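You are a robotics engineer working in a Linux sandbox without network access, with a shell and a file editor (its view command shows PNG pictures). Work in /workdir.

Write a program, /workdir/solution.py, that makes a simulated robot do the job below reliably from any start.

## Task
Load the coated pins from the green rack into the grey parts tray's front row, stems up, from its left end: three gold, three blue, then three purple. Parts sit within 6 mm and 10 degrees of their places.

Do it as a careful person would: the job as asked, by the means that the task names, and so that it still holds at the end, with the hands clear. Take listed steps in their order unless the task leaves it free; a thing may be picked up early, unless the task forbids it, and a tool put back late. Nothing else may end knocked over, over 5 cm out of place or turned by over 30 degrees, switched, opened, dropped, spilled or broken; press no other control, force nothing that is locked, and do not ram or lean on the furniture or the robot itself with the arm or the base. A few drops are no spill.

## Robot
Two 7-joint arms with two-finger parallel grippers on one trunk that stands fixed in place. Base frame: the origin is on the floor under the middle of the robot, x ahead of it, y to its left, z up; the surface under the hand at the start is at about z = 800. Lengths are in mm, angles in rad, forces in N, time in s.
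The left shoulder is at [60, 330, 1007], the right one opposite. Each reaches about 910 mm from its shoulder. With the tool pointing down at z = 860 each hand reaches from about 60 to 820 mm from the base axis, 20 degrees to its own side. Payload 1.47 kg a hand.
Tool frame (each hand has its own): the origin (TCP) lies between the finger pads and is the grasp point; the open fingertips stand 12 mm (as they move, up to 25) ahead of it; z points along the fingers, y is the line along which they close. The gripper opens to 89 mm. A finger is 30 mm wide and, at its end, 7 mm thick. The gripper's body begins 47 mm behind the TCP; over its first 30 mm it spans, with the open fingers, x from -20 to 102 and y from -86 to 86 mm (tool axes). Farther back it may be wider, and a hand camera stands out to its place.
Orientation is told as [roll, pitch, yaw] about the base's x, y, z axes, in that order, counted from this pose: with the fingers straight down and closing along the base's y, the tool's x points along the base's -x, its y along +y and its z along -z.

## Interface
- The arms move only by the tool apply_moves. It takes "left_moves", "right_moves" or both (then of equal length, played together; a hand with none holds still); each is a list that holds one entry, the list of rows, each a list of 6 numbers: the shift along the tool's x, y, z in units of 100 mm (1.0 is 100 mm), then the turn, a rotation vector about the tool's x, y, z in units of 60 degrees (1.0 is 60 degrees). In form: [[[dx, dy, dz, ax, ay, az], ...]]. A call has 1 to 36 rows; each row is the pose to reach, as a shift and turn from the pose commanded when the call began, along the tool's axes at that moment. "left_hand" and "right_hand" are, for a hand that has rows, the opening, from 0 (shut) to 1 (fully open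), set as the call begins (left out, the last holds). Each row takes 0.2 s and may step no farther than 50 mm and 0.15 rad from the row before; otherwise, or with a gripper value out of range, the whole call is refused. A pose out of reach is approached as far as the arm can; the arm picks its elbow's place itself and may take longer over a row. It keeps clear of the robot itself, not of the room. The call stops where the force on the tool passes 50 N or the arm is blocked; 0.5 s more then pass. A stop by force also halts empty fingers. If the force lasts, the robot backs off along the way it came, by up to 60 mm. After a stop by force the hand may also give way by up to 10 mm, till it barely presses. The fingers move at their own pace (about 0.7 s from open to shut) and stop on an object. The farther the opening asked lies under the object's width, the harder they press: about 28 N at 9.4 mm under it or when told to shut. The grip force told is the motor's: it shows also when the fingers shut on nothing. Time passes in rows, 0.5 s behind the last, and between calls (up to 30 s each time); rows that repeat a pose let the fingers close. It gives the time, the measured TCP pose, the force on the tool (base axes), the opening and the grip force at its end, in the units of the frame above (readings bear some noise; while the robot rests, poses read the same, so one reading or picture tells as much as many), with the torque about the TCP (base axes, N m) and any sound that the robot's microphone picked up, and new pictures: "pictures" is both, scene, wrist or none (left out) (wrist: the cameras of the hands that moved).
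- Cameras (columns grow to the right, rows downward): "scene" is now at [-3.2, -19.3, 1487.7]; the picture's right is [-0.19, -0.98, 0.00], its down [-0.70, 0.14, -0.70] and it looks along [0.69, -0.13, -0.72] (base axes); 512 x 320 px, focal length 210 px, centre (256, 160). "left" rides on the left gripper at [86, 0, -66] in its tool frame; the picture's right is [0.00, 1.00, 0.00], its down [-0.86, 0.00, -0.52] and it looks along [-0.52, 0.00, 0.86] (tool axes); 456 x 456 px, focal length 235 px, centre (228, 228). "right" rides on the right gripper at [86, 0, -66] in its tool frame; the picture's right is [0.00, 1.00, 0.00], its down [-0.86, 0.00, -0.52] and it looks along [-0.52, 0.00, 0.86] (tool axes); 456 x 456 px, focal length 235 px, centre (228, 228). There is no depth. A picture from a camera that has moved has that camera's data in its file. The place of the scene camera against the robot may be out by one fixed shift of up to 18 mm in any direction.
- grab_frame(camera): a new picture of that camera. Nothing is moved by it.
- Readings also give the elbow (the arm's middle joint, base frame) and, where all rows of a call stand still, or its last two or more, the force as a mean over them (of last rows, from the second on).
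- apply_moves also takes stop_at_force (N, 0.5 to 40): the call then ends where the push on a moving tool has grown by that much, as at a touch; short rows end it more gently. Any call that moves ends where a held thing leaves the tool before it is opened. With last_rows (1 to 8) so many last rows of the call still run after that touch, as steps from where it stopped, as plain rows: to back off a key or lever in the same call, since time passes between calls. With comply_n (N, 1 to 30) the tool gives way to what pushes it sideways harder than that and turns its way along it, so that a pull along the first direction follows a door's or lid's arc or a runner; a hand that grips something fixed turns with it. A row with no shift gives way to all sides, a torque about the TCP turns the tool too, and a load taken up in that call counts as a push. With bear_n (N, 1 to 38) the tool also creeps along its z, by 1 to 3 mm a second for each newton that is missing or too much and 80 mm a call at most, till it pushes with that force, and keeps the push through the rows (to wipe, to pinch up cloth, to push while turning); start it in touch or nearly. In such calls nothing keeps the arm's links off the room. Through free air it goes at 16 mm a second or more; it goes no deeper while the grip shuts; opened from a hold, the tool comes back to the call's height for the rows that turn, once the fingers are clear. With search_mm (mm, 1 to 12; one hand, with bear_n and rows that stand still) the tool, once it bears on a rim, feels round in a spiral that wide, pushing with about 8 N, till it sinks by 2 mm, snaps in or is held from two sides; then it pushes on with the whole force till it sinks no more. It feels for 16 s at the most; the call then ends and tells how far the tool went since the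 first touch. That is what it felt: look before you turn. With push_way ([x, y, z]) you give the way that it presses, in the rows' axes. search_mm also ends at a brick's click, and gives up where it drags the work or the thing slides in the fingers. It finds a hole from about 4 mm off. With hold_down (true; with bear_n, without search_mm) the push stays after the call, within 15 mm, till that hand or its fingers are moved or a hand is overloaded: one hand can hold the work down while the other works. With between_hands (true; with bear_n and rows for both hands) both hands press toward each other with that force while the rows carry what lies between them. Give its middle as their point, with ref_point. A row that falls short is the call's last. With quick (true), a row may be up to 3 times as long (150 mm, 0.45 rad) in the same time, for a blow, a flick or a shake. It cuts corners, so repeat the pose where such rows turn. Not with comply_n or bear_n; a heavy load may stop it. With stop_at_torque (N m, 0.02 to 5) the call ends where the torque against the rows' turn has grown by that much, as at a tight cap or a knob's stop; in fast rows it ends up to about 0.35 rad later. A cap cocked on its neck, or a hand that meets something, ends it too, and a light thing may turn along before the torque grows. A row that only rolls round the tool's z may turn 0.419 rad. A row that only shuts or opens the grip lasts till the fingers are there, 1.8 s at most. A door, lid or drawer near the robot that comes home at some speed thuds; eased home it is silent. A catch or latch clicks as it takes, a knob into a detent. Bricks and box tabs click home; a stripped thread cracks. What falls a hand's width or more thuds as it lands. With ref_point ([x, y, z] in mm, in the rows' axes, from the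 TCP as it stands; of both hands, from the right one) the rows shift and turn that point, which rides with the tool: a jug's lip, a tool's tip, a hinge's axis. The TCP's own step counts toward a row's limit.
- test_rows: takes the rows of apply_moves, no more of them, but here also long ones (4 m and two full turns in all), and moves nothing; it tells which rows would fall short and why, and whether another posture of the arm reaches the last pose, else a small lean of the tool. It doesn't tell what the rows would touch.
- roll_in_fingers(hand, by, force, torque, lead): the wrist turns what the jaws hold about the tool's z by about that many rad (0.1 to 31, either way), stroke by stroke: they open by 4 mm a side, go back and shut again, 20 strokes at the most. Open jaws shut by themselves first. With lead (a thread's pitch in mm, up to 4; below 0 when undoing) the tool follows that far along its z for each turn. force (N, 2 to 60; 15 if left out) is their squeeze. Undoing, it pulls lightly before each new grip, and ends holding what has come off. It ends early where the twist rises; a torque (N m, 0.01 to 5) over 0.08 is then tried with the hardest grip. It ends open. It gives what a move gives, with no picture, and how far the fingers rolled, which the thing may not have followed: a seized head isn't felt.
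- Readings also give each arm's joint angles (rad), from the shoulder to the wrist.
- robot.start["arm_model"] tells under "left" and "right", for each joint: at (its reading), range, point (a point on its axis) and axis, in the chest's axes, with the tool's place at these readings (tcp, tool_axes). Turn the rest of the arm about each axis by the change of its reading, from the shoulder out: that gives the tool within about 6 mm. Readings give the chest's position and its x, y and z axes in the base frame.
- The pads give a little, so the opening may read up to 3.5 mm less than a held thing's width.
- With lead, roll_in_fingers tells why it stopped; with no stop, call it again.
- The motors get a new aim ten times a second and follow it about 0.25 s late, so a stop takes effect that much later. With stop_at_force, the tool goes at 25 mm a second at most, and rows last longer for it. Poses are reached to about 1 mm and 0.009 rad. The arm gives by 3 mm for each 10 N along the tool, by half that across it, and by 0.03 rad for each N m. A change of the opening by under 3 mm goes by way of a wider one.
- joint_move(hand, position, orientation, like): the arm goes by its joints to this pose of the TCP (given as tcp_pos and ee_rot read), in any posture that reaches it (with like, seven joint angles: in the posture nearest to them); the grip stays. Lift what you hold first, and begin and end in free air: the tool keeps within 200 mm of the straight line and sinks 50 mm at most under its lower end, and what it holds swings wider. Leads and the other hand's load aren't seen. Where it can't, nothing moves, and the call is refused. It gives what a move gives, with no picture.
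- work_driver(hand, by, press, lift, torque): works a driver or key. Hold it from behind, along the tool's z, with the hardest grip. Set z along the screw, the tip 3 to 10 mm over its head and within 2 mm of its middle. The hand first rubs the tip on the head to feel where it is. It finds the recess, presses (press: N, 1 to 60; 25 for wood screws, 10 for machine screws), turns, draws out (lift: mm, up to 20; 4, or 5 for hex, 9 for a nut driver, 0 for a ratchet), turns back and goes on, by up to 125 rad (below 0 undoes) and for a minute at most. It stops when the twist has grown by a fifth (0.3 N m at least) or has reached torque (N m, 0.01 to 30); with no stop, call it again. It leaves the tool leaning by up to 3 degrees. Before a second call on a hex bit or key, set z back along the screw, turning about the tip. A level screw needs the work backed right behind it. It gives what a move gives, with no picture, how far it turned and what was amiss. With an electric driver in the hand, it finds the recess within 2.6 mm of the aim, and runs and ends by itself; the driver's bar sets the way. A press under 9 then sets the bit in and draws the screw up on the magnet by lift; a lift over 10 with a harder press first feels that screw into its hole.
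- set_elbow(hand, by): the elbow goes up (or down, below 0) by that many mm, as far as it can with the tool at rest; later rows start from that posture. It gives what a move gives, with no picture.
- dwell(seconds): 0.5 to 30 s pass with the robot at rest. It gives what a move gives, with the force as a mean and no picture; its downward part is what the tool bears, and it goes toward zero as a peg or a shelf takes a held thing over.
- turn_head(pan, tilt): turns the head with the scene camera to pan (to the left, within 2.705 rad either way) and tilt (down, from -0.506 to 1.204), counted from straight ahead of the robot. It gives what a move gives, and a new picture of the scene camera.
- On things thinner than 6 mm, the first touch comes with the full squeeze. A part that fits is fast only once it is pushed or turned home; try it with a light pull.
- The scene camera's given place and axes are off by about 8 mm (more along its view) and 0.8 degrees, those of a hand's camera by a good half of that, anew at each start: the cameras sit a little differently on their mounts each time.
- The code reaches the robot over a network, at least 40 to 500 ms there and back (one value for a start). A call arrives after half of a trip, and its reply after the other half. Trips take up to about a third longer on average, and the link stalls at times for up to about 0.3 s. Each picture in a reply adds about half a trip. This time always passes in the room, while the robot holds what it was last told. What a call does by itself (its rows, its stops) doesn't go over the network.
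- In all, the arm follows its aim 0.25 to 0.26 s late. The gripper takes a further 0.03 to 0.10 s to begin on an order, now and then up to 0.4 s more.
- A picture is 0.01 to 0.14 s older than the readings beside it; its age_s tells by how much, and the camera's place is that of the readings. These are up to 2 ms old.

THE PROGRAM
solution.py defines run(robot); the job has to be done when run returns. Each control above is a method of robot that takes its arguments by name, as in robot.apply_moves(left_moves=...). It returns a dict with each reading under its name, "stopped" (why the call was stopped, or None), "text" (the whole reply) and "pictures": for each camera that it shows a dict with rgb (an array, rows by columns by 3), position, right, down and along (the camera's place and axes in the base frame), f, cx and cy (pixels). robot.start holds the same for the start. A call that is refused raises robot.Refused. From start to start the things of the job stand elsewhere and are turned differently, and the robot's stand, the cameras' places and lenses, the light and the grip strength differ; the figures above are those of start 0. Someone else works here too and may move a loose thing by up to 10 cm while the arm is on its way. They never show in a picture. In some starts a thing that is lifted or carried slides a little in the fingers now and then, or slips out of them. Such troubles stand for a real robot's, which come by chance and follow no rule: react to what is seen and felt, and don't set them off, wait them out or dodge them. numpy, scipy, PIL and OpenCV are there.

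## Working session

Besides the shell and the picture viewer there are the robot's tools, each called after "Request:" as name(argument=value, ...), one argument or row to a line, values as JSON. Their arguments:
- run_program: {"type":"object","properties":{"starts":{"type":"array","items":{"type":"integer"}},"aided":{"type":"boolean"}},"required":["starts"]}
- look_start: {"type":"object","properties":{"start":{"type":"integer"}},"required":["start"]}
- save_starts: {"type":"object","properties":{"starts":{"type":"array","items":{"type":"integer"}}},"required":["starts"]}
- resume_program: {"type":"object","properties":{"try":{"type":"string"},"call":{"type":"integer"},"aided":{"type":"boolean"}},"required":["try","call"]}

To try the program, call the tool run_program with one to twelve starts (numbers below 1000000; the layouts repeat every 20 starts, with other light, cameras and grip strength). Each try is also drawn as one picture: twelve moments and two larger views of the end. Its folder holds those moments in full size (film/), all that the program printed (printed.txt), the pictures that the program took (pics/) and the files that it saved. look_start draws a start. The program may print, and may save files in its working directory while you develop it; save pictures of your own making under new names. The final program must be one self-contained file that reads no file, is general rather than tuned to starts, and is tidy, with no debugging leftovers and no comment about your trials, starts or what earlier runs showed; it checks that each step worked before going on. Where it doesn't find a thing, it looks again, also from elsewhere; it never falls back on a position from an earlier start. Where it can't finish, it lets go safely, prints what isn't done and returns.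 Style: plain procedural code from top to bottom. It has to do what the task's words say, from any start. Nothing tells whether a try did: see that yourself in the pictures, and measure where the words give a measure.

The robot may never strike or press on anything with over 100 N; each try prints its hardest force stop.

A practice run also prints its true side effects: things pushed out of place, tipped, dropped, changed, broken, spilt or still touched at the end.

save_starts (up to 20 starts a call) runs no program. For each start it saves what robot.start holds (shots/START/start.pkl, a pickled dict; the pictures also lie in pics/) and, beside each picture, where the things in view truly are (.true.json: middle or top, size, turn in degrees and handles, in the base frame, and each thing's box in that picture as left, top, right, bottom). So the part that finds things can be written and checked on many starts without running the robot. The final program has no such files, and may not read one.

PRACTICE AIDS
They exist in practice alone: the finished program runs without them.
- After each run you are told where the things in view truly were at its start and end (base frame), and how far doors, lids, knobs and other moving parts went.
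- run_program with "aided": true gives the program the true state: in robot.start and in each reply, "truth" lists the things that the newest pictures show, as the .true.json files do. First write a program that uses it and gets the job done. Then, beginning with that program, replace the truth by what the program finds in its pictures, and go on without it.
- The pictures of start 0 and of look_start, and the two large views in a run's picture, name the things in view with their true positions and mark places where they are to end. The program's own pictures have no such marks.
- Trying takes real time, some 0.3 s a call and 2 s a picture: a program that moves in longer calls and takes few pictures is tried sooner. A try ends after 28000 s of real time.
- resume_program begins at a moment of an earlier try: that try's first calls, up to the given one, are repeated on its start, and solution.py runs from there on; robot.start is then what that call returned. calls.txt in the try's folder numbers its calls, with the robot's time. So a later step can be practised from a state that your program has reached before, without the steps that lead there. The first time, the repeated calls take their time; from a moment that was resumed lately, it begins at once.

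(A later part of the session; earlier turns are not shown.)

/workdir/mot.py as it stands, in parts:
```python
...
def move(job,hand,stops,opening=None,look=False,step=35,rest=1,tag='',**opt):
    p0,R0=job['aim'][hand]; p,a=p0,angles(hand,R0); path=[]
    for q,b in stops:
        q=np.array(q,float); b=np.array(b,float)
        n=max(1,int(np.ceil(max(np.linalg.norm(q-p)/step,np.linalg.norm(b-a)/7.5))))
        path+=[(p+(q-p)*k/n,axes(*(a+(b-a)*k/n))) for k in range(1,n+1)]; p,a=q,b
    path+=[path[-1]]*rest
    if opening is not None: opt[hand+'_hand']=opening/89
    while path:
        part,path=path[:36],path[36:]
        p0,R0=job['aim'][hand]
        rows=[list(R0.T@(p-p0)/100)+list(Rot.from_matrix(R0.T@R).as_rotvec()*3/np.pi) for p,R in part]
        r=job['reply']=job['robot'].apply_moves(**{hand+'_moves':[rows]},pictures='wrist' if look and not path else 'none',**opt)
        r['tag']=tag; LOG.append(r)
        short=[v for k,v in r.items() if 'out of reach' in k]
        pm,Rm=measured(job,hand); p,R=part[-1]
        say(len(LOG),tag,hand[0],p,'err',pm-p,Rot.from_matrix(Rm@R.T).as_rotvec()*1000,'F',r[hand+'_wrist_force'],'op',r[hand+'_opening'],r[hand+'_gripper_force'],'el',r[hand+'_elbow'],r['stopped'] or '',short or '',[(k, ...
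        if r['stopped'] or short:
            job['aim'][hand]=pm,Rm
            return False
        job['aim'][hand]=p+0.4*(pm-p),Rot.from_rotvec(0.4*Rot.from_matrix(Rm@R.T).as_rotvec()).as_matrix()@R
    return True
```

View /workdir/m.png

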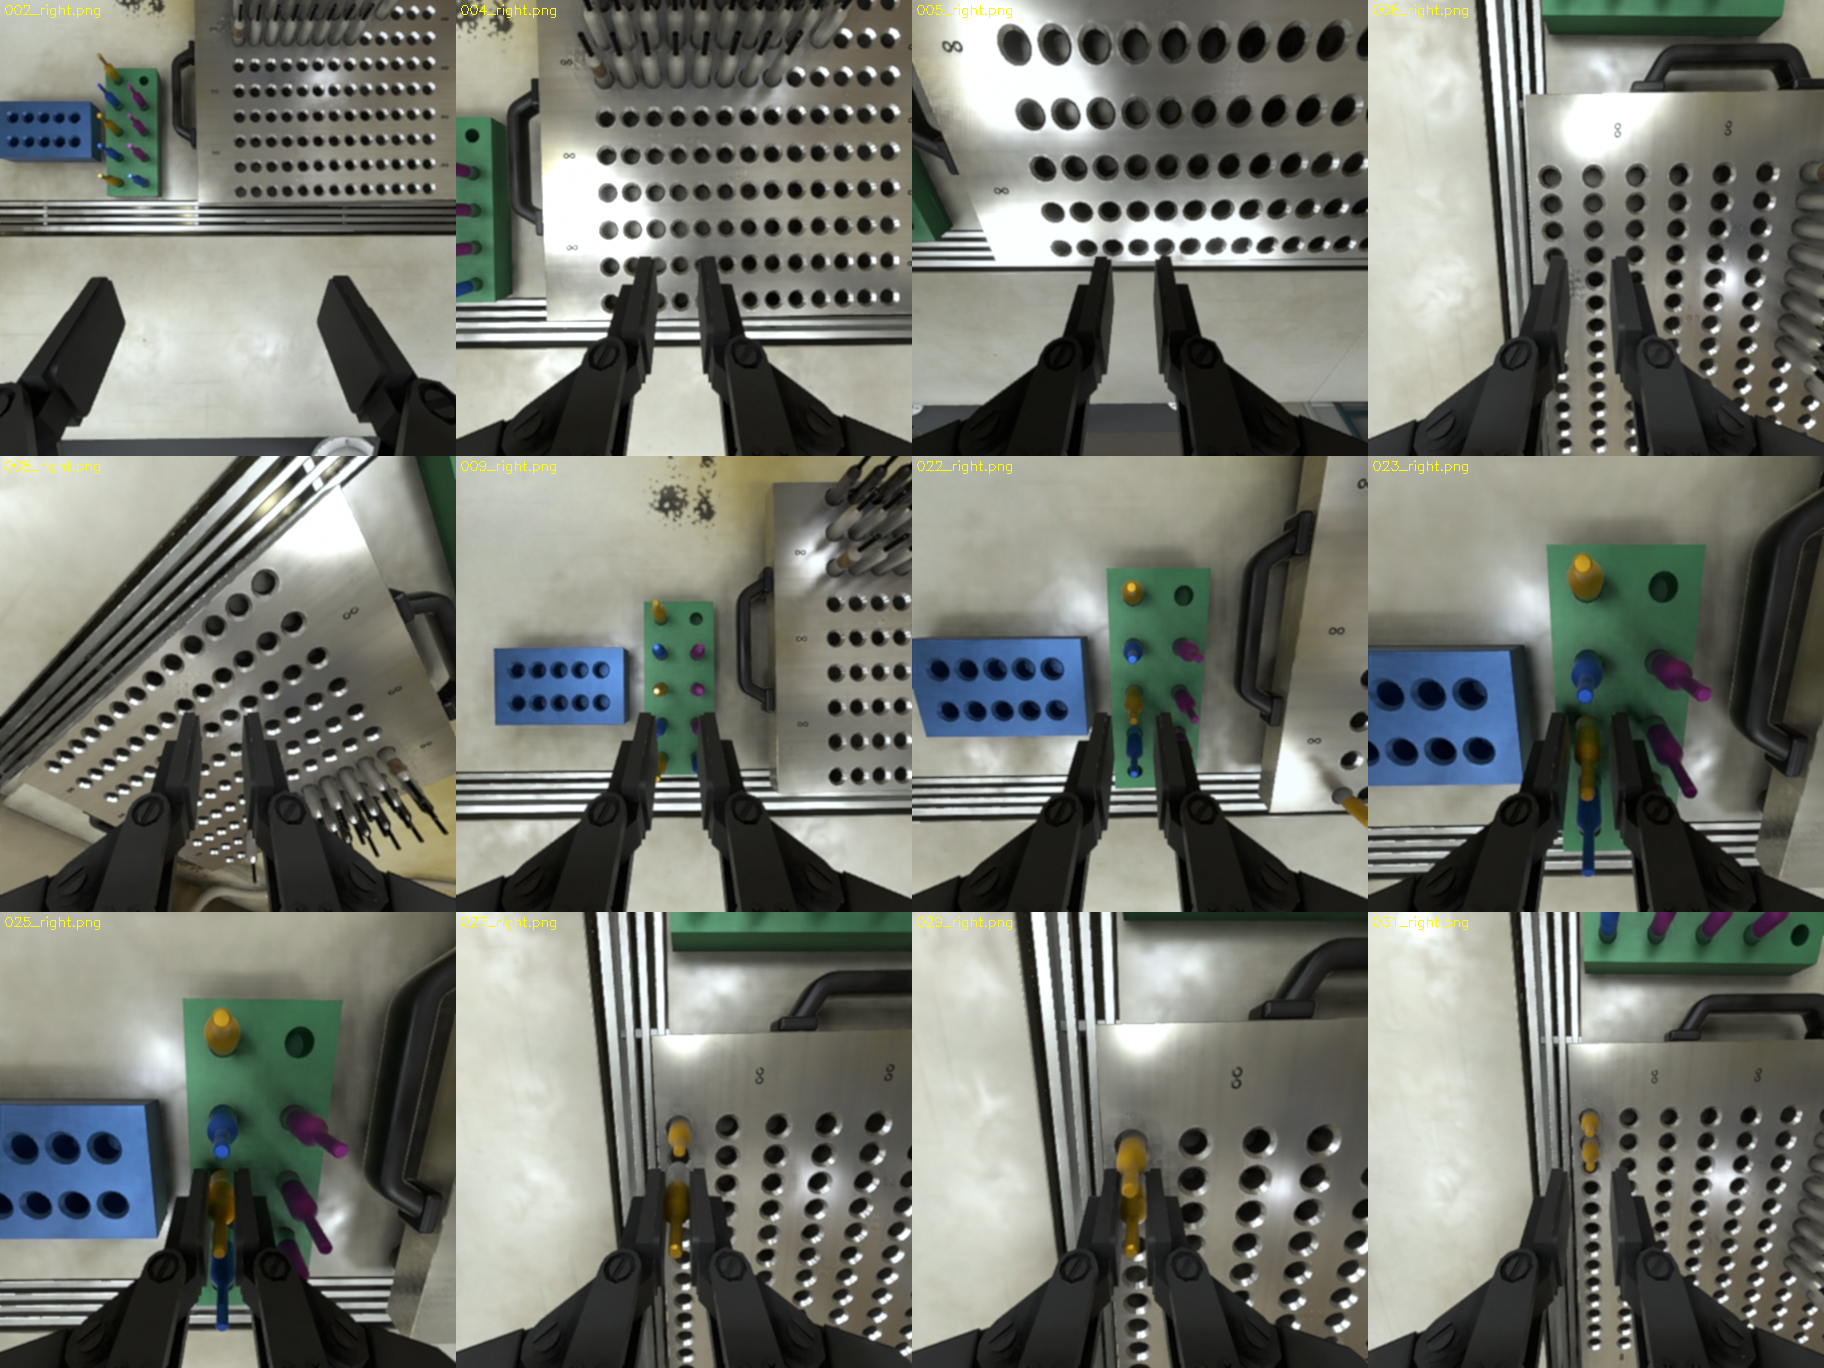

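```bash
cd /workdir; sed -i 's/Rot.from_rotvec(0.4\*Rot/Rot.from_rotvec(0.1*Rot/; s/p+0.4\*(pm-p)/p+0.25*(pm-p)/' solution.py mot.py; sed -i "s/^    print(\[(t\['centre'\].*$//" solution.py
```

```text
(no output)
```

Request:
run_program(
  starts=[1,2,4,5,6,7,8,9,10,11],
  aided=true,
)

```text
start 1: the program ran to its end; ended at 208 s after 80 calls; force stops 0; side effects: none; picture: runs/007_start1/film.png
truly, at the start (base frame, mm): coated pin middle [612.0, 171.0, 840.0], turned -90.0 degrees; coated pin middle [544.0, 171.0, 840.0], turned -90.0 degrees; coated pin middle [680.0, 171.0, 840.0], turned -90.0 degrees; coated pin middle [578.0, 171.0, 840.0], turned -90.0 degrees; coated pin middle [646.0, 171.0, 840.0], turned -90.0 degrees; coated pin middle [544.0, 137.0, 840.0], turned -90.0 degrees; coated pin middle [578.0, 137.0, 840.0], turned -90.0 degrees; coated pin middle [646.0, 137.0, 840.0], turned -90.0 degrees; coated pin middle [612.0, 137.0, 840.0], turned -90.0 degrees; parts tray middle [660.0, -106.0, 820.0], turned -89.0 degrees; pin rack middle [615.0, 270.0, 812.0], turned -90.0 degrees; steel pin middle [724.0, -110.0, 855.0], turned -171.0 degrees; steel pin middle [723.0, -90.0, 855.0], turned 152.0 degrees; steel pin middle [724.0, -131.0, 855.0], turned -134.0 degrees; steel pin middle [723.0, -70.0, 855.0], turned 115.0 degrees; steel pin middle [723.0, -49.0, 855.0], turned 78.0 degrees
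truly, at the end (base frame, mm): coated pin middle [532.0, -13.0, 855.0], turned -180.0 degrees; coated pin middle [531.0, 8.0, 855.0], turned -180.0 degrees; coated pin middle [532.0, -32.0, 855.0], turned 179.0 degrees; coated pin middle [533.0, -73.0, 855.0], turned -180.0 degrees; coated pin middle [533.0, -94.0, 855.0], turned -180.0 degrees; coated pin middle [532.0, -52.0, 855.0], turned 180.0 degrees; coated pin middle [533.0, -113.0, 855.0], turned -180.0 degrees; coated pin middle [534.0, -155.0, 855.0], turned 180.0 degrees; coated pin middle [533.0, -133.0, 855.0], turned -173.0 degrees; parts tray middle [660.0, -106.0, 820.0], turned -89.0 degrees; steel pin middle [723.0, -49.0, 855.0], turned 78.0 degrees; steel pin middle [722.0, -29.0, 855.0], turned 41.0 degrees; steel pin middle [723.0, -70.0, 855.0], turned 115.0 degrees; steel pin middle [722.0, -9.0, 855.0], turned 4.0 degrees; steel pin middle [723.0, -90.0, 855.0], turned 152.0 degrees; scorched pin middle [722.0, 12.0, 855.0], turned -33.0 degrees

start 2: the program ran to its end; ended at 195 s after 80 calls; force stops 0; side effects: none; picture: runs/007_start2/film.png
truly, at the start (base frame, mm): coated pin middle [662.0, 71.0, 840.0], turned -90.0 degrees; coated pin middle [594.0, 71.0, 840.0], turned -90.0 degrees; coated pin middle [730.0, 71.0, 840.0], turned -90.0 degrees; coated pin middle [628.0, 71.0, 840.0], turned -90.0 degrees; coated pin middle [696.0, 71.0, 840.0], turned -90.0 degrees; coated pin middle [594.0, 37.0, 840.0], turned -90.0 degrees; coated pin middle [628.0, 37.0, 840.0], turned -90.0 degrees; coated pin middle [696.0, 37.0, 840.0], turned -90.0 degrees; coated pin middle [662.0, 37.0, 840.0], turned -90.0 degrees; parts tray middle [710.0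, -206.0, 820.0], turned -89.0 degrees; steel pin middle [773.0, -170.0, 855.0], turned 115.0 degrees; steel pin middle [773.0, -149.0, 855.0], turned 78.0 degrees; steel pin middle [773.0, -190.0, 855.0], turned 152.0 degrees; steel pin middle [772.0, -129.0, 855.0], turned 41.0 degrees; steel pin middle [774.0, -210.0, 855.0], turned -171.0 degrees; pin rack middle [665.0, 170.0, 812.0], turned -90.0 degrees
truly, at the end (base frame, mm): coated pin middle [582.0, -113.0, 855.0], turned 0.0 degrees; coated pin middle [581.0, -92.0, 855.0], turned 0.0 degrees; coated pin middle [582.0, -132.0, 855.0], turned 0.0 degrees; coated pin middle [583.0, -172.0, 855.0], turned 0.0 degrees; coated pin middle [583.0, -193.0, 855.0], turned -6.0 degrees; coated pin middle [583.0, -153.0, 855.0], turned 0.0 degrees; coated pin middle [584.0, -213.0, 855.0], turned 0.0 degrees; coated pin middle [584.0, -255.0, 855.0], turned 11.0 degrees; coated pin middle [584.0, -233.0, 855.0], turned 0.0 degrees; parts tray middle [710.0, -206.0, 820.0], turned -89.0 degrees; steel pin middle [773.0, -149.0, 855.0], turned 78.0 degrees; steel pin middle [772.0, -129.0, 855.0], turned 41.0 degrees; steel pin middle [773.0, -170.0, 855.0], turned 115.0 degrees; steel pin middle [772.0, -109.0, 855.0], turned 4.0 degrees; steel pin middle [773.0, -190.0, 855.0], turned 152.0 degrees; scorched pin middle [772.0, -88.0, 855.0], turned -33.0 degrees

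start 4: the program ran to its end; ended at 222 s after 80 calls; force stops 0; side effects: none; picture: runs/007_start4/film.png
truly, at the start (base frame, mm): coated pin middle [612.0, 21.0, 840.0], turned -90.0 degrees; coated pin middle [544.0, 21.0, 840.0], turned -90.0 degrees; coated pin middle [680.0, 21.0, 840.0], turned -90.0 degrees; coated pin middle [578.0, 21.0, 840.0], turned -90.0 degrees; coated pin middle [646.0, 21.0, 840.0], turned -90.0 degrees; coated pin middle [544.0, -13.0, 840.0], turned -90.0 degrees; coated pin middle [578.0, -13.0, 840.0], turned -90.0 degrees; coated pin middle [646.0, -13.0, 840.0], turned -90.0 degrees; coated pin middle [612.0, -13.0, 840.0], turned -90.0 degrees; pin rack middle [615.0, 120.0, 812.0], turned -90.0 degrees; parts tray middle [660.0, -256.0, 820.0], turned -89.0 degrees; infeed rack middle [612.0, 4.0, 812.0], turned -90.0 degrees; steel pin middle [723.0, -240.0, 855.0], turned 152.0 degrees; steel pin middle [723.0, -220.0, 855.0], turned 115.0 degrees; steel pin middle [724.0, -260.0, 855.0], turned -171.0 degrees; steel pin middle [723.0, -199.0, 855.0], turned 78.0 degrees
truly, at the end (base frame, mm): coated pin middle [532.0, -161.0, 855.0], turned 0.0 degrees; coated pin middle [531.0, -142.0, 855.0], turned 0.0 degrees; coated pin middle [532.0, -183.0, 855.0], turned 0.0 degrees; coated pin middle [533.0, -224.0, 855.0], turned 0.0 degrees; coated pin middle [533.0, -243.0, 855.0], turned 0.0 degrees; coated pin middle [532.0, -202.0, 855.0], turned -1.0 degrees; coated pin middle [533.0, -263.0, 855.0], turned 0.0 degrees; coated pin middle [534.0, -304.0, 855.0], turned -1.0 degrees; coated pin middle [534.0, -284.0, 855.0], turned 0.0 degrees; parts tray middle [660.0, -256.0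, 820.0], turned -89.0 degrees; steel pin middle [723.0, -199.0, 855.0], turned 78.0 degrees; steel pin middle [722.0, -179.0, 855.0], turned 41.0 degrees; steel pin middle [723.0, -220.0, 855.0], turned 115.0 degrees; steel pin middle [722.0, -159.0, 855.0], turned 4.0 degrees; steel pin middle [723.0, -240.0, 855.0], turned 152.0 degrees; scorched pin middle [722.0, -138.0, 855.0], turned -33.0 degrees

start 5: the program ran to its end; ended at 221 s after 80 calls; force stops 0; side effects: none; picture: runs/007_start5/film.png
truly, at the start (base frame, mm): coated pin middle [612.0, 171.0, 840.0], turned -90.0 degrees; coated pin middle [544.0, 171.0, 840.0], turned -90.0 degrees; coated pin middle [680.0, 171.0, 840.0], turned -90.0 degrees; coated pin middle [578.0, 171.0, 840.0], turned -90.0 degrees; coated pin middle [646.0, 171.0, 840.0], turned -90.0 degrees; coated pin middle [544.0, 137.0, 840.0], turned -90.0 degrees; coated pin middle [578.0, 137.0, 840.0], turned -90.0 degrees; coated pin middle [646.0, 137.0, 840.0], turned -90.0 degrees; coated pin middle [612.0, 137.0, 840.0], turned -90.0 degrees; infeed rack middle [612.0, 154.0, 812.0], turned -90.0 degrees; parts tray middle [660.0, -106.0, 820.0], turned -89.0 degrees; pin rack middle [615.0, 270.0, 812.0], turned -90.0 degrees; steel pin middle [723.0, -49.0, 855.0], turned 78.0 degrees; steel pin middle [722.0, -29.0, 855.0], turned 41.0 degrees; steel pin middle [723.0, -70.0, 855.0], turned 115.0 degrees; steel pin middle [722.0, -9.0, 855.0], turned 4.0 degrees
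truly, at the end (base frame, mm): coated pin middle [531.0, -11.0, 855.0], turned 180.0 degrees; coated pin middle [531.0, 8.0, 855.0], turned -180.0 degrees; coated pin middle [532.0, -32.0, 855.0], turned -180.0 degrees; coated pin middle [532.0, -73.0, 855.0], turned 180.0 degrees; coated pin middle [532.0, -94.0, 855.0], turned -175.0 degrees; coated pin middle [532.0, -53.0, 855.0], turned -180.0 degrees; coated pin middle [534.0, -113.0, 855.0], turned -180.0 degrees; coated pin middle [533.0, -154.0, 855.0], turned -179.0 degrees; coated pin middle [533.0, -134.0, 855.0], turned -174.0 degrees; parts tray middle [660.0, -106.0, 820.0], turned -89.0 degrees; steel pin middle [723.0, -49.0, 855.0], turned 78.0 degrees; steel pin middle [722.0, -29.0, 855.0], turned 41.0 degrees; steel pin middle [723.0, -70.0, 855.0], turned 115.0 degrees; steel pin middle [722.0, -9.0, 855.0], turned 4.0 degrees; steel pin middle [723.0, -90.0, 855.0], turned 152.0 degrees; scorched pin middle [722.0, 12.0, 855.0], turned -33.0 degrees

start 6: the program ran to its end; ended at 198 s after 80 calls; force stops 0; side effects: none; picture: runs/007_start6/film.png
truly, at the start (base frame, mm): coated pin middle [662.0, 71.0, 840.0], turned -90.0 degrees; coated pin middle [594.0, 71.0, 840.0], turned -90.0 degrees; coated pin middle [730.0, 71.0, 840.0], turned -90.0 degrees; coated pin middle [628.0, 71.0, 840.0], turned -90.0 degrees; coated pin middle [696.0, 71.0, 840.0], turned -90.0 degrees; coated pin middle [594.0, 37.0, 840.0], turned -90.0 degrees; coated pin middle [628.0, 37.0, 840.0], turned -90.0 degrees; coated pin middle [696.0, 37.0, 840.0], turned -90.0 degrees; coated pin middle [662.0, 37.0, 840.0], turned -90.0 degrees; pin rack middle [665.0,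 170.0, 812.0], turned -90.0 degrees; infeed rack middle [662.0, 54.0, 812.0], turned -90.0 degrees; parts tray middle [710.0, -206.0, 820.0], turned -89.0 degrees
truly, at the end (base frame, mm): coated pin middle [581.0, -113.0, 855.0], turned -6.0 degrees; coated pin middle [581.0, -92.0, 855.0], turned 0.0 degrees; coated pin middle [581.0, -133.0, 855.0], turned 9.0 degrees; coated pin middle [583.0, -173.0, 855.0], turned -10.0 degrees; coated pin middle [583.0, -193.0, 855.0], turned 0.0 degrees; coated pin middle [583.0, -152.0, 855.0], turned 0.0 degrees; coated pin middle [584.0, -214.0, 855.0], turned 0.0 degrees; coated pin middle [583.0, -255.0, 855.0], turned 0.0 degrees; coated pin middle [584.0, -234.0, 855.0], turned 5.0 degrees; parts tray middle [710.0, -206.0, 820.0], turned -89.0 degrees; steel pin middle [773.0, -149.0, 855.0], turned 78.0 degrees; steel pin middle [772.0, -129.0, 855.0], turned 41.0 degrees; steel pin middle [773.0, -169.0, 855.0], turned 115.0 degrees; steel pin middle [772.0, -109.0, 855.0], turned 4.0 degrees; steel pin middle [773.0, -190.0, 855.0], turned 152.0 degrees; scorched pin middle [772.0, -88.0, 855.0], turned -33.0 degrees

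start 7: the program ran to its end; ended at 192 s after 80 calls; force stops 0; side effects: none; picture: runs/007_start7/film.png
truly, at the start (base frame, mm): coated pin middle [662.0, 171.0, 840.0], turned -90.0 degrees; coated pin middle [594.0, 171.0, 840.0], turned -90.0 degrees; coated pin middle [730.0, 171.0, 840.0], turned -90.0 degrees; coated pin middle [628.0, 171.0, 840.0], turned -90.0 degrees; coated pin middle [696.0, 171.0, 840.0], turned -90.0 degrees; coated pin middle [594.0, 137.0, 840.0], turned -90.0 degrees; coated pin middle [628.0, 137.0, 840.0], turned -90.0 degrees; coated pin middle [696.0, 137.0, 840.0], turned -90.0 degrees; coated pin middle [662.0, 137.0, 840.0], turned -90.0 degrees; pin rack middle [665.0, 270.0, 812.0], turned -90.0 degrees; infeed rack middle [662.0, 154.0, 812.0], turned -90.0 degrees; parts tray middle [710.0, -106.0, 820.0], turned -89.0 degrees
truly, at the end (base frame, mm): coated pin middle [580.0, -12.0, 855.0], turned 180.0 degrees; coated pin middle [581.0, 8.0, 855.0], turned -180.0 degrees; coated pin middle [582.0, -32.0, 855.0], turned 180.0 degrees; coated pin middle [583.0, -72.0, 855.0], turned -180.0 degrees; coated pin middle [583.0, -94.0, 855.0], turned -180.0 degrees; coated pin middle [582.0, -52.0, 855.0], turned 180.0 degrees; coated pin middle [583.0, -113.0, 855.0], turned -180.0 degrees; coated pin middle [584.0, -154.0, 855.0], turned 180.0 degrees; coated pin middle [583.0, -134.0, 855.0], turned 180.0 degrees; parts tray middle [710.0, -106.0, 820.0], turned -89.0 degrees; steel pin middle [773.0, -49.0, 855.0], turned 78.0 degrees; steel pin middle [772.0, -29.0, 855.0], turned 41.0 degrees; steel pin middle [773.0, -70.0, 855.0], turned 115.0 degrees; steel pin middle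 [772.0, -9.0, 855.0], turned 4.0 degrees; steel pin middle [773.0, -90.0, 855.0], turned 152.0 degrees; scorched pin middle [772.0, 12.0, 855.0], turned -33.0 degrees

start 8: the program ran to its end; ended at 179 s after 78 calls; force stops 0; side effects: none; picture: runs/007_start8/film.png
truly, at the start (base frame, mm): coated pin middle [612.0, 21.0, 840.0], turned -90.0 degrees; coated pin middle [544.0, 21.0, 840.0], turned -90.0 degrees; coated pin middle [680.0, 21.0, 840.0], turned -90.0 degrees; coated pin middle [578.0, 21.0, 840.0], turned -90.0 degrees; coated pin middle [646.0, 21.0, 840.0], turned -90.0 degrees; coated pin middle [544.0, -13.0, 840.0], turned -90.0 degrees; coated pin middle [578.0, -13.0, 840.0], turned -90.0 degrees; coated pin middle [646.0, -13.0, 840.0], turned -90.0 degrees; coated pin middle [612.0, -13.0, 840.0], turned -90.0 degrees; pin rack middle [615.0, 120.0, 812.0], turned -90.0 degrees; infeed rack middle [612.0, 4.0, 812.0], turned -90.0 degrees; parts tray middle [660.0, -256.0, 820.0], turned -89.0 degrees
truly, at the end (base frame, mm): coated pin middle [532.0, -161.0, 855.0], turned 1.0 degrees; coated pin middle [531.0, -142.0, 855.0], turned 0.0 degrees; coated pin middle [532.0, -183.0, 855.0], turned 11.0 degrees; coated pin middle [447.0, -243.0, 806.0], turned -100.0 degrees; coated pin middle [461.0, -269.0, 806.0], turned -92.0 degrees; coated pin middle [536.0, -231.0, 846.0], turned 11.0 degrees; coated pin middle [533.0, -263.0, 855.0], turned -14.0 degrees; coated pin middle [534.0, -303.0, 855.0], turned 0.0 degrees; coated pin middle [534.0, -284.0, 855.0], turned -11.0 degrees; parts tray middle [660.0, -256.0, 820.0], turned -89.0 degrees; steel pin middle [723.0, -199.0, 855.0],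 turned 78.0 degrees; steel pin middle [722.0, -179.0, 855.0], turned 41.0 degrees; steel pin middle [723.0, -220.0, 855.0], turned 115.0 degrees; steel pin middle [722.0, -159.0, 855.0], turned 4.0 degrees; steel pin middle [723.0, -240.0, 855.0], turned 152.0 degrees; scorched pin middle [722.0, -138.0, 855.0], turned -33.0 degrees

start 9: the program ran to its end; ended at 204 s after 80 calls; force stops 0; side effects: none; picture: runs/007_start9/film.png
truly, at the start (base frame, mm): coated pin middle [612.0, 171.0, 840.0], turned -90.0 degrees; coated pin middle [544.0, 171.0, 840.0], turned -90.0 degrees; coated pin middle [680.0, 171.0, 840.0], turned -90.0 degrees; coated pin middle [578.0, 171.0, 840.0], turned -90.0 degrees; coated pin middle [646.0, 171.0, 840.0], turned -90.0 degrees; coated pin middle [544.0, 137.0, 840.0], turned -90.0 degrees; coated pin middle [578.0, 137.0, 840.0], turned -90.0 degrees; coated pin middle [646.0, 137.0, 840.0], turned -90.0 degrees; coated pin middle [612.0, 137.0, 840.0], turned -90.0 degrees; infeed rack middle [612.0, 154.0, 812.0], turned -90.0 degrees; parts tray middle [660.0, -106.0, 820.0], turned -89.0 degrees; pin rack middle [615.0, 270.0, 812.0], turned -90.0 degrees; steel pin middle [723.0, -69.0, 855.0], turned 115.0 degrees; steel pin middle [723.0, -90.0, 855.0], turned 152.0 degrees; steel pin middle [723.0, -49.0, 855.0], turned 78.0 degrees; steel pin middle [724.0, -110.0, 855.0], turned -171.0 degrees
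truly, at the end (base frame, mm): coated pin middle [531.0, -11.0, 855.0], turned -179.0 degrees; coated pin middle [531.0, 8.0, 855.0], turned -180.0 degrees; coated pin middle [532.0, -32.0, 855.0], turned 180.0 degrees; coated pin middle [533.0, -73.0, 855.0], turned 174.0 degrees; coated pin middle [533.0, -94.0, 855.0], turned 170.0 degrees; coated pin middle [533.0, -53.0, 855.0], turned 180.0 degrees; coated pin middle [533.0, -113.0, 855.0], turned 172.0 degrees; coated pin middle [534.0, -154.0, 855.0], turned -176.0 degrees; coated pin middle [533.0, -133.0, 855.0], turned -175.0 degrees; parts tray middle [660.0, -106.0, 820.0], turned -89.0 degrees; steel pin middle [723.0, -49.0, 855.0], turned 78.0 degrees; steel pin middle [722.0, -29.0, 855.0], turned 41.0 degrees; steel pin middle [723.0, -69.0, 855.0], turned 115.0 degrees; steel pin middle [722.0, -9.0, 855.0], turned 4.0 degrees; steel pin middle [723.0, -90.0, 855.0], turned 152.0 degrees; scorched pin middle [722.0, 12.0, 855.0], turned -33.0 degrees

start 10: the program ran to its end; ended at 215 s after 78 calls; force stops 0; side effects: none; picture: runs/007_start10/film.png
truly, at the start (base frame, mm): coated pin middle [662.0, 71.0, 840.0], turned -90.0 degrees; coated pin middle [594.0, 71.0, 840.0], turned -90.0 degrees; coated pin middle [730.0, 71.0, 840.0], turned -90.0 degrees; coated pin middle [628.0, 71.0, 840.0], turned -90.0 degrees; coated pin middle [696.0, 71.0, 840.0], turned -90.0 degrees; coated pin middle [594.0, 37.0, 840.0], turned -90.0 degrees; coated pin middle [628.0, 37.0, 840.0], turned -90.0 degrees; coated pin middle [696.0, 37.0, 840.0], turned -90.0 degrees; coated pin middle [662.0, 37.0, 840.0], turned -90.0 degrees; parts tray middle [710.0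, -206.0, 820.0], turned -89.0 degrees
truly, at the end (base frame, mm): coated pin middle [582.0, -113.0, 855.0], turned 8.0 degrees; coated pin middle [581.0, -91.0, 855.0], turned 0.0 degrees; coated pin middle [581.0, -133.0, 855.0], turned 0.0 degrees; coated pin middle [583.0, -172.0, 855.0], turned 1.0 degrees; coated pin middle [669.0, 20.0, 830.0], turned -35.0 degrees; coated pin middle [582.0, -153.0, 855.0], turned 0.0 degrees; coated pin middle [583.0, -213.0, 855.0], turned 0.0 degrees; coated pin middle [583.0, -255.0, 855.0], turned -10.0 degrees; coated pin middle [584.0, -233.0, 855.0], turned 2.0 degrees; parts tray middle [710.0, -206.0, 820.0], turned -89.0 degrees; steel pin middle [773.0, -149.0, 855.0], turned 78.0 degrees; steel pin middle [772.0, -129.0, 855.0], turned 41.0 degrees; steel pin middle [773.0, -170.0, 855.0], turned 115.0 degrees; steel pin middle [772.0, -109.0, 855.0], turned 4.0 degrees; steel pin middle [773.0, -190.0, 855.0], turned 152.0 degrees; scorched pin middle [772.0, -88.0, 855.0], turned -33.0 degrees

start 11: the program ran to its end; ended at 208 s after 80 calls; force stops 0; side effects: none; picture: runs/007_start11/film.png
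truly, at the start (base frame, mm): coated pin middle [662.0, 171.0, 840.0], turned -90.0 degrees; coated pin middle [594.0, 171.0, 840.0], turned -90.0 degrees; coated pin middle [730.0, 171.0, 840.0], turned -90.0 degrees; coated pin middle [628.0, 171.0, 840.0], turned -90.0 degrees; coated pin middle [696.0, 171.0, 840.0], turned -90.0 degrees; coated pin middle [594.0, 137.0, 840.0], turned -90.0 degrees; coated pin middle [628.0, 137.0, 840.0], turned -90.0 degrees; coated pin middle [696.0, 137.0, 840.0], turned -90.0 degrees; coated pin middle [662.0, 137.0, 840.0], turned -90.0 degrees; parts tray middle [710.0, -106.0, 820.0], turned -89.0 degrees
truly, at the end (base frame, mm): coated pin middle [582.0, -12.0, 855.0], turned -180.0 degrees; coated pin middle [581.0, 8.0, 855.0], turned 178.0 degrees; coated pin middle [581.0, -32.0, 855.0], turned -180.0 degrees; coated pin middle [582.0, -73.0, 855.0], turned 168.0 degrees; coated pin middle [583.0, -93.0, 855.0], turned 180.0 degrees; coated pin middle [582.0, -53.0, 855.0], turned -180.0 degrees; coated pin middle [583.0, -113.0, 855.0], turned -173.0 degrees; coated pin middle [583.0, -153.0, 855.0], turned 180.0 degrees; coated pin middle [584.0, -133.0, 855.0], turned 172.0 degrees; parts tray middle [710.0, -106.0, 820.0], turned -89.0 degrees; steel pin middle [773.0, -49.0, 855.0], turned 78.0 degrees; steel pin middle [772.0, -29.0, 855.0], turned 41.0 degrees; steel pin middle [773.0, -70.0, 855.0], turned 115.0 degrees; steel pin middle [772.0, -9.0, 855.0], turned 4.0 degrees; steel pin middle [773.0, -90.0, 855.0], turned 152.0 degrees; scorched pin middle [772.0, 12.0, 855.0], turned -33.0 degrees
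```

```bash
cd /workdir; sed -n '/^3[3-9] /,/^60 /p' runs/007_start8/out.txt | head -42 | sed 's/el \[[^]]*\]//' | cut -c1-260; echo; grep -B8 -A4 LOST runs/007_start10/out.txt | sed 's/el \[[^]]*\]//' | cut -c1-260; for s in 1 2 4 5 6 7 8 9 10 11; do echo $s $(grep -A1 carry runs/007_start$s/out.txt | grep pin | sed 's/.*\] \([0-9]*\) off/\1/'); done
```

```text
33 down r [536.5, -13.0, 856.5] err [-0.4, -0.3, -0.4] [1.9, 3.8, 2.1] F [0.4, 0.3, 0.2] op 19.7 0.0    
34 grip r [536.5, -13.0, 856.5] err [-0.4, -0.3, -0.2] [1.9, 3.8, 0.1] F [0.4, 0.5, 0.0] op 11.7 27.7    
     pin [544.0, -13.0, 841.0] 1 off [0.4, 0.3, 0.8]
35 draw r [536.5, -13.0, 878.5] err [-0.5, -0.2, 0.9] [3.9, 3.8, 2.6] F [0.7, 0.0, -0.7] op 12.6 0.7    
36 carry r [532.3, -210.1, 906.5] err [2.3, -1.9, 2.6] [-5.8, -6.8, 0.0] F [-0.2, -1.5, 4.1] op 4.8 25.4    
     pin [535.0, -200.0, 872.0] 14 off [0.3, 4.6, -21.0]
LOST
37 lost r [504.6, -212.0, 1000.0] err [-0.7, 0.9, -0.5] [-1.7, -1.4, 4.6] F [-0.5, 0.0, -0.1] op 20.0 0.0    
[{'name': 'coated pin', 'centre': [532.0, -161.0, 855.0], 'size': [12.0, 12.0, 65.0], 'yaw': 1.0, 'tilt': 0, 'foot_top_z': [823.0, 888.0]}, {'name': 'coated pin', 'centre': [531.0, -142.0, 855.0], 'size': [12.0, 12.0, 65.0], 'yaw': 0.0, 'tilt': 0, 'foot_top_z'
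38 hover r [570.5, 21.0, 911.5] err [-1.0, 2.0, -0.5] [-3.9, -2.2, -1.6] F [-0.8, 0.8, 1.1] op 20.0 0.1    
     pin [578.0, 21.0, 840.0] 0 off [0.9, -1.9, -55.0]
39 down r [570.5, 21.0, 856.5] err [-0.3, 0.2, -0.8] [-3.9, -2.2, -2.6] F [0.3, -0.6, -0.1] op 20.0 0.0    
40 grip r [570.5, 21.0, 856.5] err [-0.5, 0.1, -0.1] [-3.9, -2.2, -2.6] F [-0.3, -0.7, -0.4] op 11.9 28.0    
     pin [578.0, 21.0, 841.0] 1 off [0.4, -0.0, 0.6]
41 draw r [570.5, 21.0, 878.5] err [0.3, 0.2, 0.5] [-1.9, -2.2, -2.1] F [0.0, -0.1, -0.2] op 11.9 28.0    
42 carry r [532.6, -230.4, 906.5] err [-0.6, -0.0, 0.1] [-1.8, 3.9, 2.8] F [0.5, -0.4, 0.3] op 11.9 27.4    
     pin [532.0, -223.0, 891.0] 0 off [0.1, -0.1, 0.5]
43 insert r [532.6, -230.4, 870.0] err [-0.3, 0.2, 29.8] [-1.8, 4.8, 1.1] F [-0.7, 0.5, -0.5] op 11.9 28.0  stopped in row 4 (right hand): the force on the tool changed by as much as was asked; the commanded pose now lies on the row's line, as far along as the
     pin [532.0, -223.0, 884.0] 0 off [-0.2, -0.3, 0.3]
44 release r [532.3, -230.2, 899.8] err [0.4, -0.3, -0.3] [7.2, -4.8, 2.5] F [0.2, 0.2, 0.3] op 19.8 0.0    
45 up r [532.3, -230.2, 969.8] err [-1.2, 0.3, -0.2] [7.2, -4.8, 2.5] F [0.4, -0.7, 0.2] op 19.8 0.0    
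     pin [532.0, -183.0, 855.0] 0 off [0.8, 39.3, -98.6]
46 hover r [638.5, 21.0, 911.5] err [-0.3, -0.4, 0.6] [4.8, 1.8, 0.9] F [-0.3, -0.3, -0.1] op 19.8 0.1    
     pin [646.0, 21.0, 840.0] 0 off [0.3, 0.3, -56.0]
47 down r [638.5, 21.0, 856.5] err [0.8, -0.3, 0.9] [4.8, -0.2, 0.9] F [0.1, -0.4, -0.1] op 19.8 0.0    
48 grip r [638.5, 21.0, 856.5] err [0.8, -0.4, 1.1] [4.8, -0.2, 0.9] F [-0.3, -0.2, 0.3] op 12.1 27.8    
     pin [646.0, 21.0, 841.0] 0 off [-0.8, 0.3, -0.6]
49 draw r [638.5, 21.0, 878.5] err [0.9, -0.8, 0.2] [4.8, -0.2, 0.7] F [-0.1, -0.2, -0.1] op 12.1 28.0    
50 carry r [533.0, -250.7, 906.5] err [1.0, 0.6, -0.0] [2.2, -6.8, -2.0] F [0.1, -0.7, -0.8] op 12.1 27.5    
     pin [534.0, -244.0, 890.0] 0 off [-0.1, -1.5, -0.5]
51 insert r [533.0, -250.7, 870.0] err [0.4, 0.5, 30.6] [2.2, -4.8, -1.5] F [0.3, 0.1, 2.0] op 12.1 27.6  stopped in row 4 (right hand): the force on the tool changed by as much as was asked; the commanded pose now lies on the row's line, as far along as the t
     pin [534.0, -244.0, 884.0] 0 off [0.5, -1.4, -0.6]
52 release r [533.4, -250.2, 900.6] err [0.3, -0.1, 0.1] [2.2, 2.9, -1.4] F [0.6, -0.1, 0.3] op 19.5 0.0    
53 up r [533.4, -250.2, 970.6] err [-0.7, -0.7, -1.3] [2.2, 2.9, -1.4] F [0.5, 0.4, -0.8] op 19.5 0.2    
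     pin [536.0, -231.0, 846.0] 90 off [3.3, 12.3, -107.3]
54 hover r [570.5, -13.0, 911.5] err [-1.6, 0.7, -0.1] [-8.7, 1.8, 1.3] F [0.2, -0.4, 0.1] op 19.5 0.1    
     pin [578.0, -13.0, 840.0] 0 off [1.6, -0.6, -55.3]
55 down r [570.5, -13.0, 856.5] err [-0.8, 0.1, -1.0] [-0.0, 1.8, 1.6] F [0.4, 1.3, 0.8] op 19.5 0.0    
56 grip r [570.5, -13.0, 856.5] err [-0.8, 0.1, -0.8] [0.0, -0.2, 1.6] F [-0.2, 0.4, 0.6] op 11.9 27.8    
     pin [578.0, -13.0, 841.0] 0 off [0.8, -0.1, 1.3]
57 draw r [570.5, -13.0, 878.5] err [-0.5, 0.4, -0.0] [0.0, -0.2, 1.6] F [-0.5, 0.4, -1.0] op 11.9 27.7    
58 carry r [533.3, -271.0, 906.5] err [0.2, 0.4, 0.8] [0.2, 2.9, -1.4] F [-0.2, 0.4, -1.3] op 11.9 28.0    

48 hover r [685.0, 71.0, 912.1] err [1.7, -1.1, 1.3] [1.7, -3.4, -2.6] F [0.6, -0.9, -0.4] op 19.7 0.0    
     pin [696.0, 71.0, 840.0] 0 off [-1.8, 1.1, -56.8]
49 down r [685.0, 71.0, 857.1] err [1.2, -1.9, 1.4] [1.7, -2.4, -2.6] F [-0.2, 0.2, 0.5] op 19.7 0.0    
50 grip r [685.0, 71.0, 857.1] err [0.7, -0.9, 1.5] [1.7, -5.4, -2.6] F [0.9, 0.0, 2.2] op 12.1 28.2    
     pin [696.0, 70.0, 841.0] 1 off [-0.8, -0.1, -1.1]
51 draw r [685.0, 71.0, 879.1] err [0.0, -0.2, 0.4] [1.7, -1.4, -2.6] F [0.2, 0.3, -0.3] op 12.1 28.4    
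52 carry r [583.0, -204.2, 907.1] err [73.8, 189.2, 34.5] [5.7, -5.7, -1116.2] F [2.0, -1.9, 0.1] op 0.0 22.4  stopped in row 7 (right hand): the held thing left the tool; the commanded pose is now the measured one  
     pin [662.0, 37.0, 841.0] 0 off [-4.8, 47.1, -84.1]
LOST
53 lost r [626.8, -15.0, 1000.0] err [-3.0, 2.2, -0.9] [-0.0, 3.6, 1.6] F [0.4, 0.6, 1.3] op 20.2 0.0    
[{'name': 'coated pin', 'centre': [582.0, -113.0, 855.0], 'size': [12.0, 12.0, 65.0], 'yaw': 8.0, 'tilt': 0, 'foot_top_z': [823.0, 888.0]}, {'name': 'coated pin', 'centre': [581.0, -91.0, 855.0], 'size': [12.0, 12.0, 65.0], 'yaw': 0.0, 'tilt': 0, 'foot_top_z':
54 hover r [617.0, 37.0, 912.1] err [-4.0, 3.0, -1.3] [-1.7, 3.6, 2.6] F [0.2, -0.5, -0.1] op 20.2 0.0    
     pin [628.0, 37.0, 840.0] 0 off [4.0, -3.0, -54.2]
1 1 [-0.4, -0.6, 0.2] 1 [-0.4, -0.7, 1.4] 1 [0.4, 0.3, 0.8] 0 [-0.5, -0.2, -1.1] 0 [-0.2, 0.4, -1.1] 0 [0.1, -0.7, 0.5] 0 [0.0, 0.3, -0.8] 0 [0.6, -1.9, -0.2] 0 [0.3, -0.6, 1.4]
2 0 [0.5, 0.9, 0.2] 1 [-0.2, -0.4, 0.2] 0 [-0.3, 0.5, 0.7] 0 [-0.0, -0.1, 0.7] 1 [0.5, 0.2, 0.1] 0 [-0.0, 0.3, -0.1] 0 [0.1, 1.1, 1.6] 0 [-0.2, 1.0, -0.0] 1 [0.0, -1.1, -0.3]
4 0 [0.5, -1.3, 1.1] 0 [-0.5, 0.3, -0.2] 0 [0.5, -0.3, -0.1] 0 [-0.0, 0.7, 0.3] 0 [0.2, -2.0, -0.3] 0 [0.0, 0.9, 0.5] 1 [-0.2, 0.2, 0.3] 0 [-0.3, -0.6, -0.7] 0 [-0.4, 0.6, 0.2]
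5 1 [0.0, 1.6, -0.7] 0 [0.4, 1.0, -0.0] 0 [0.5, 0.7, 0.5] 0 [0.4, -0.1, 1.5] 0 [0.4, -0.5, 0.3] 0 [-0.1, -0.9, -0.4] 0 [0.2, 0.6, 2.0] 0 [-0.3, -1.3, 0.2] 0 [-0.6, -0.6, 1.0]
6 1 [0.1, 0.2, -0.7] 0 [-0.0, -1.7, -0.8] 1 [-0.3, -0.4, -1.7] 1 [0.6, 0.6, -0.9] 1 [-0.1, -2.1, -1.5] 1 [0.3, -1.8, -0.3] 1 [-0.3, -0.8, 1.3] 0 [0.3, 0.2, -0.8] 1 [0.1, -2.9, -1.3]
7 0 [0.1, 0.0, -0.4] 1 [0.4, 1.1, 0.1] 1 [-0.2, -0.6, 0.2] 0 [-0.1, -1.4, 1.5] 0 [-0.1, 1.5, 0.7] 1 [0.4, -0.3, -1.7] 0 [-0.0, 0.0, 0.5] 1 [0.4, -0.4, -0.4] 0 [0.0, 0.9, 1.4]
8 0 [0.3, 0.2, 0.2] 0 [-0.3, 0.7, 0.6] 0 [0.1, -1.1, -0.7] 14 [0.3, 4.6, -21.0] 0 [0.1, -0.1, 0.5] 0 [-0.1, -1.5, -0.5] 0 [-0.5, 1.1, 0.7] 0 [-0.4, -0.6, -0.4] 0 [0.4, 0.3, -13.5]
9 0 [0.1, -0.8, -0.1] 2 [0.7, -0.3, -14.2] 1 [-0.1, 0.2, 0.5] 1 [0.4, -1.6, 0.1] 0 [0.5, -0.2, -1.5] 0 [-0.4, -0.3, -0.3] 0 [0.0, 0.3, -0.2] 1 [0.0, -0.2, -16.0] 0 [0.2, -1.2, -1.6]
10 0 [-0.2, -0.7, -1.2] 1 [0.3, -0.3, -0.7] 1 [-0.2, -0.5, -0.2] 0 [-0.6, 0.2, -0.7] 1 [-0.1, 0.6, -0.8] 0 [-4.8, 47.1, -84.1] 0 [0.0, -0.1, 0.6] 1 [0.3, 1.4, -0.7] 3 [-0.2, 0.5, -7.8]
11 1 [-0.4, -0.2, -10.9] 1 [-0.2, 0.8, -0.7] 0 [-0.2, 0.6, 0.8] 1 [0.1, -0.5, -0.2] 0 [0.2, 1.4, 0.7] 1 [-0.0, 0.8, 0.6] 0 [0.4, -0.1, 1.8] 1 [-0.0, 1.2, -1.2] 0 [-0.3, 1.4, 0.8]
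```

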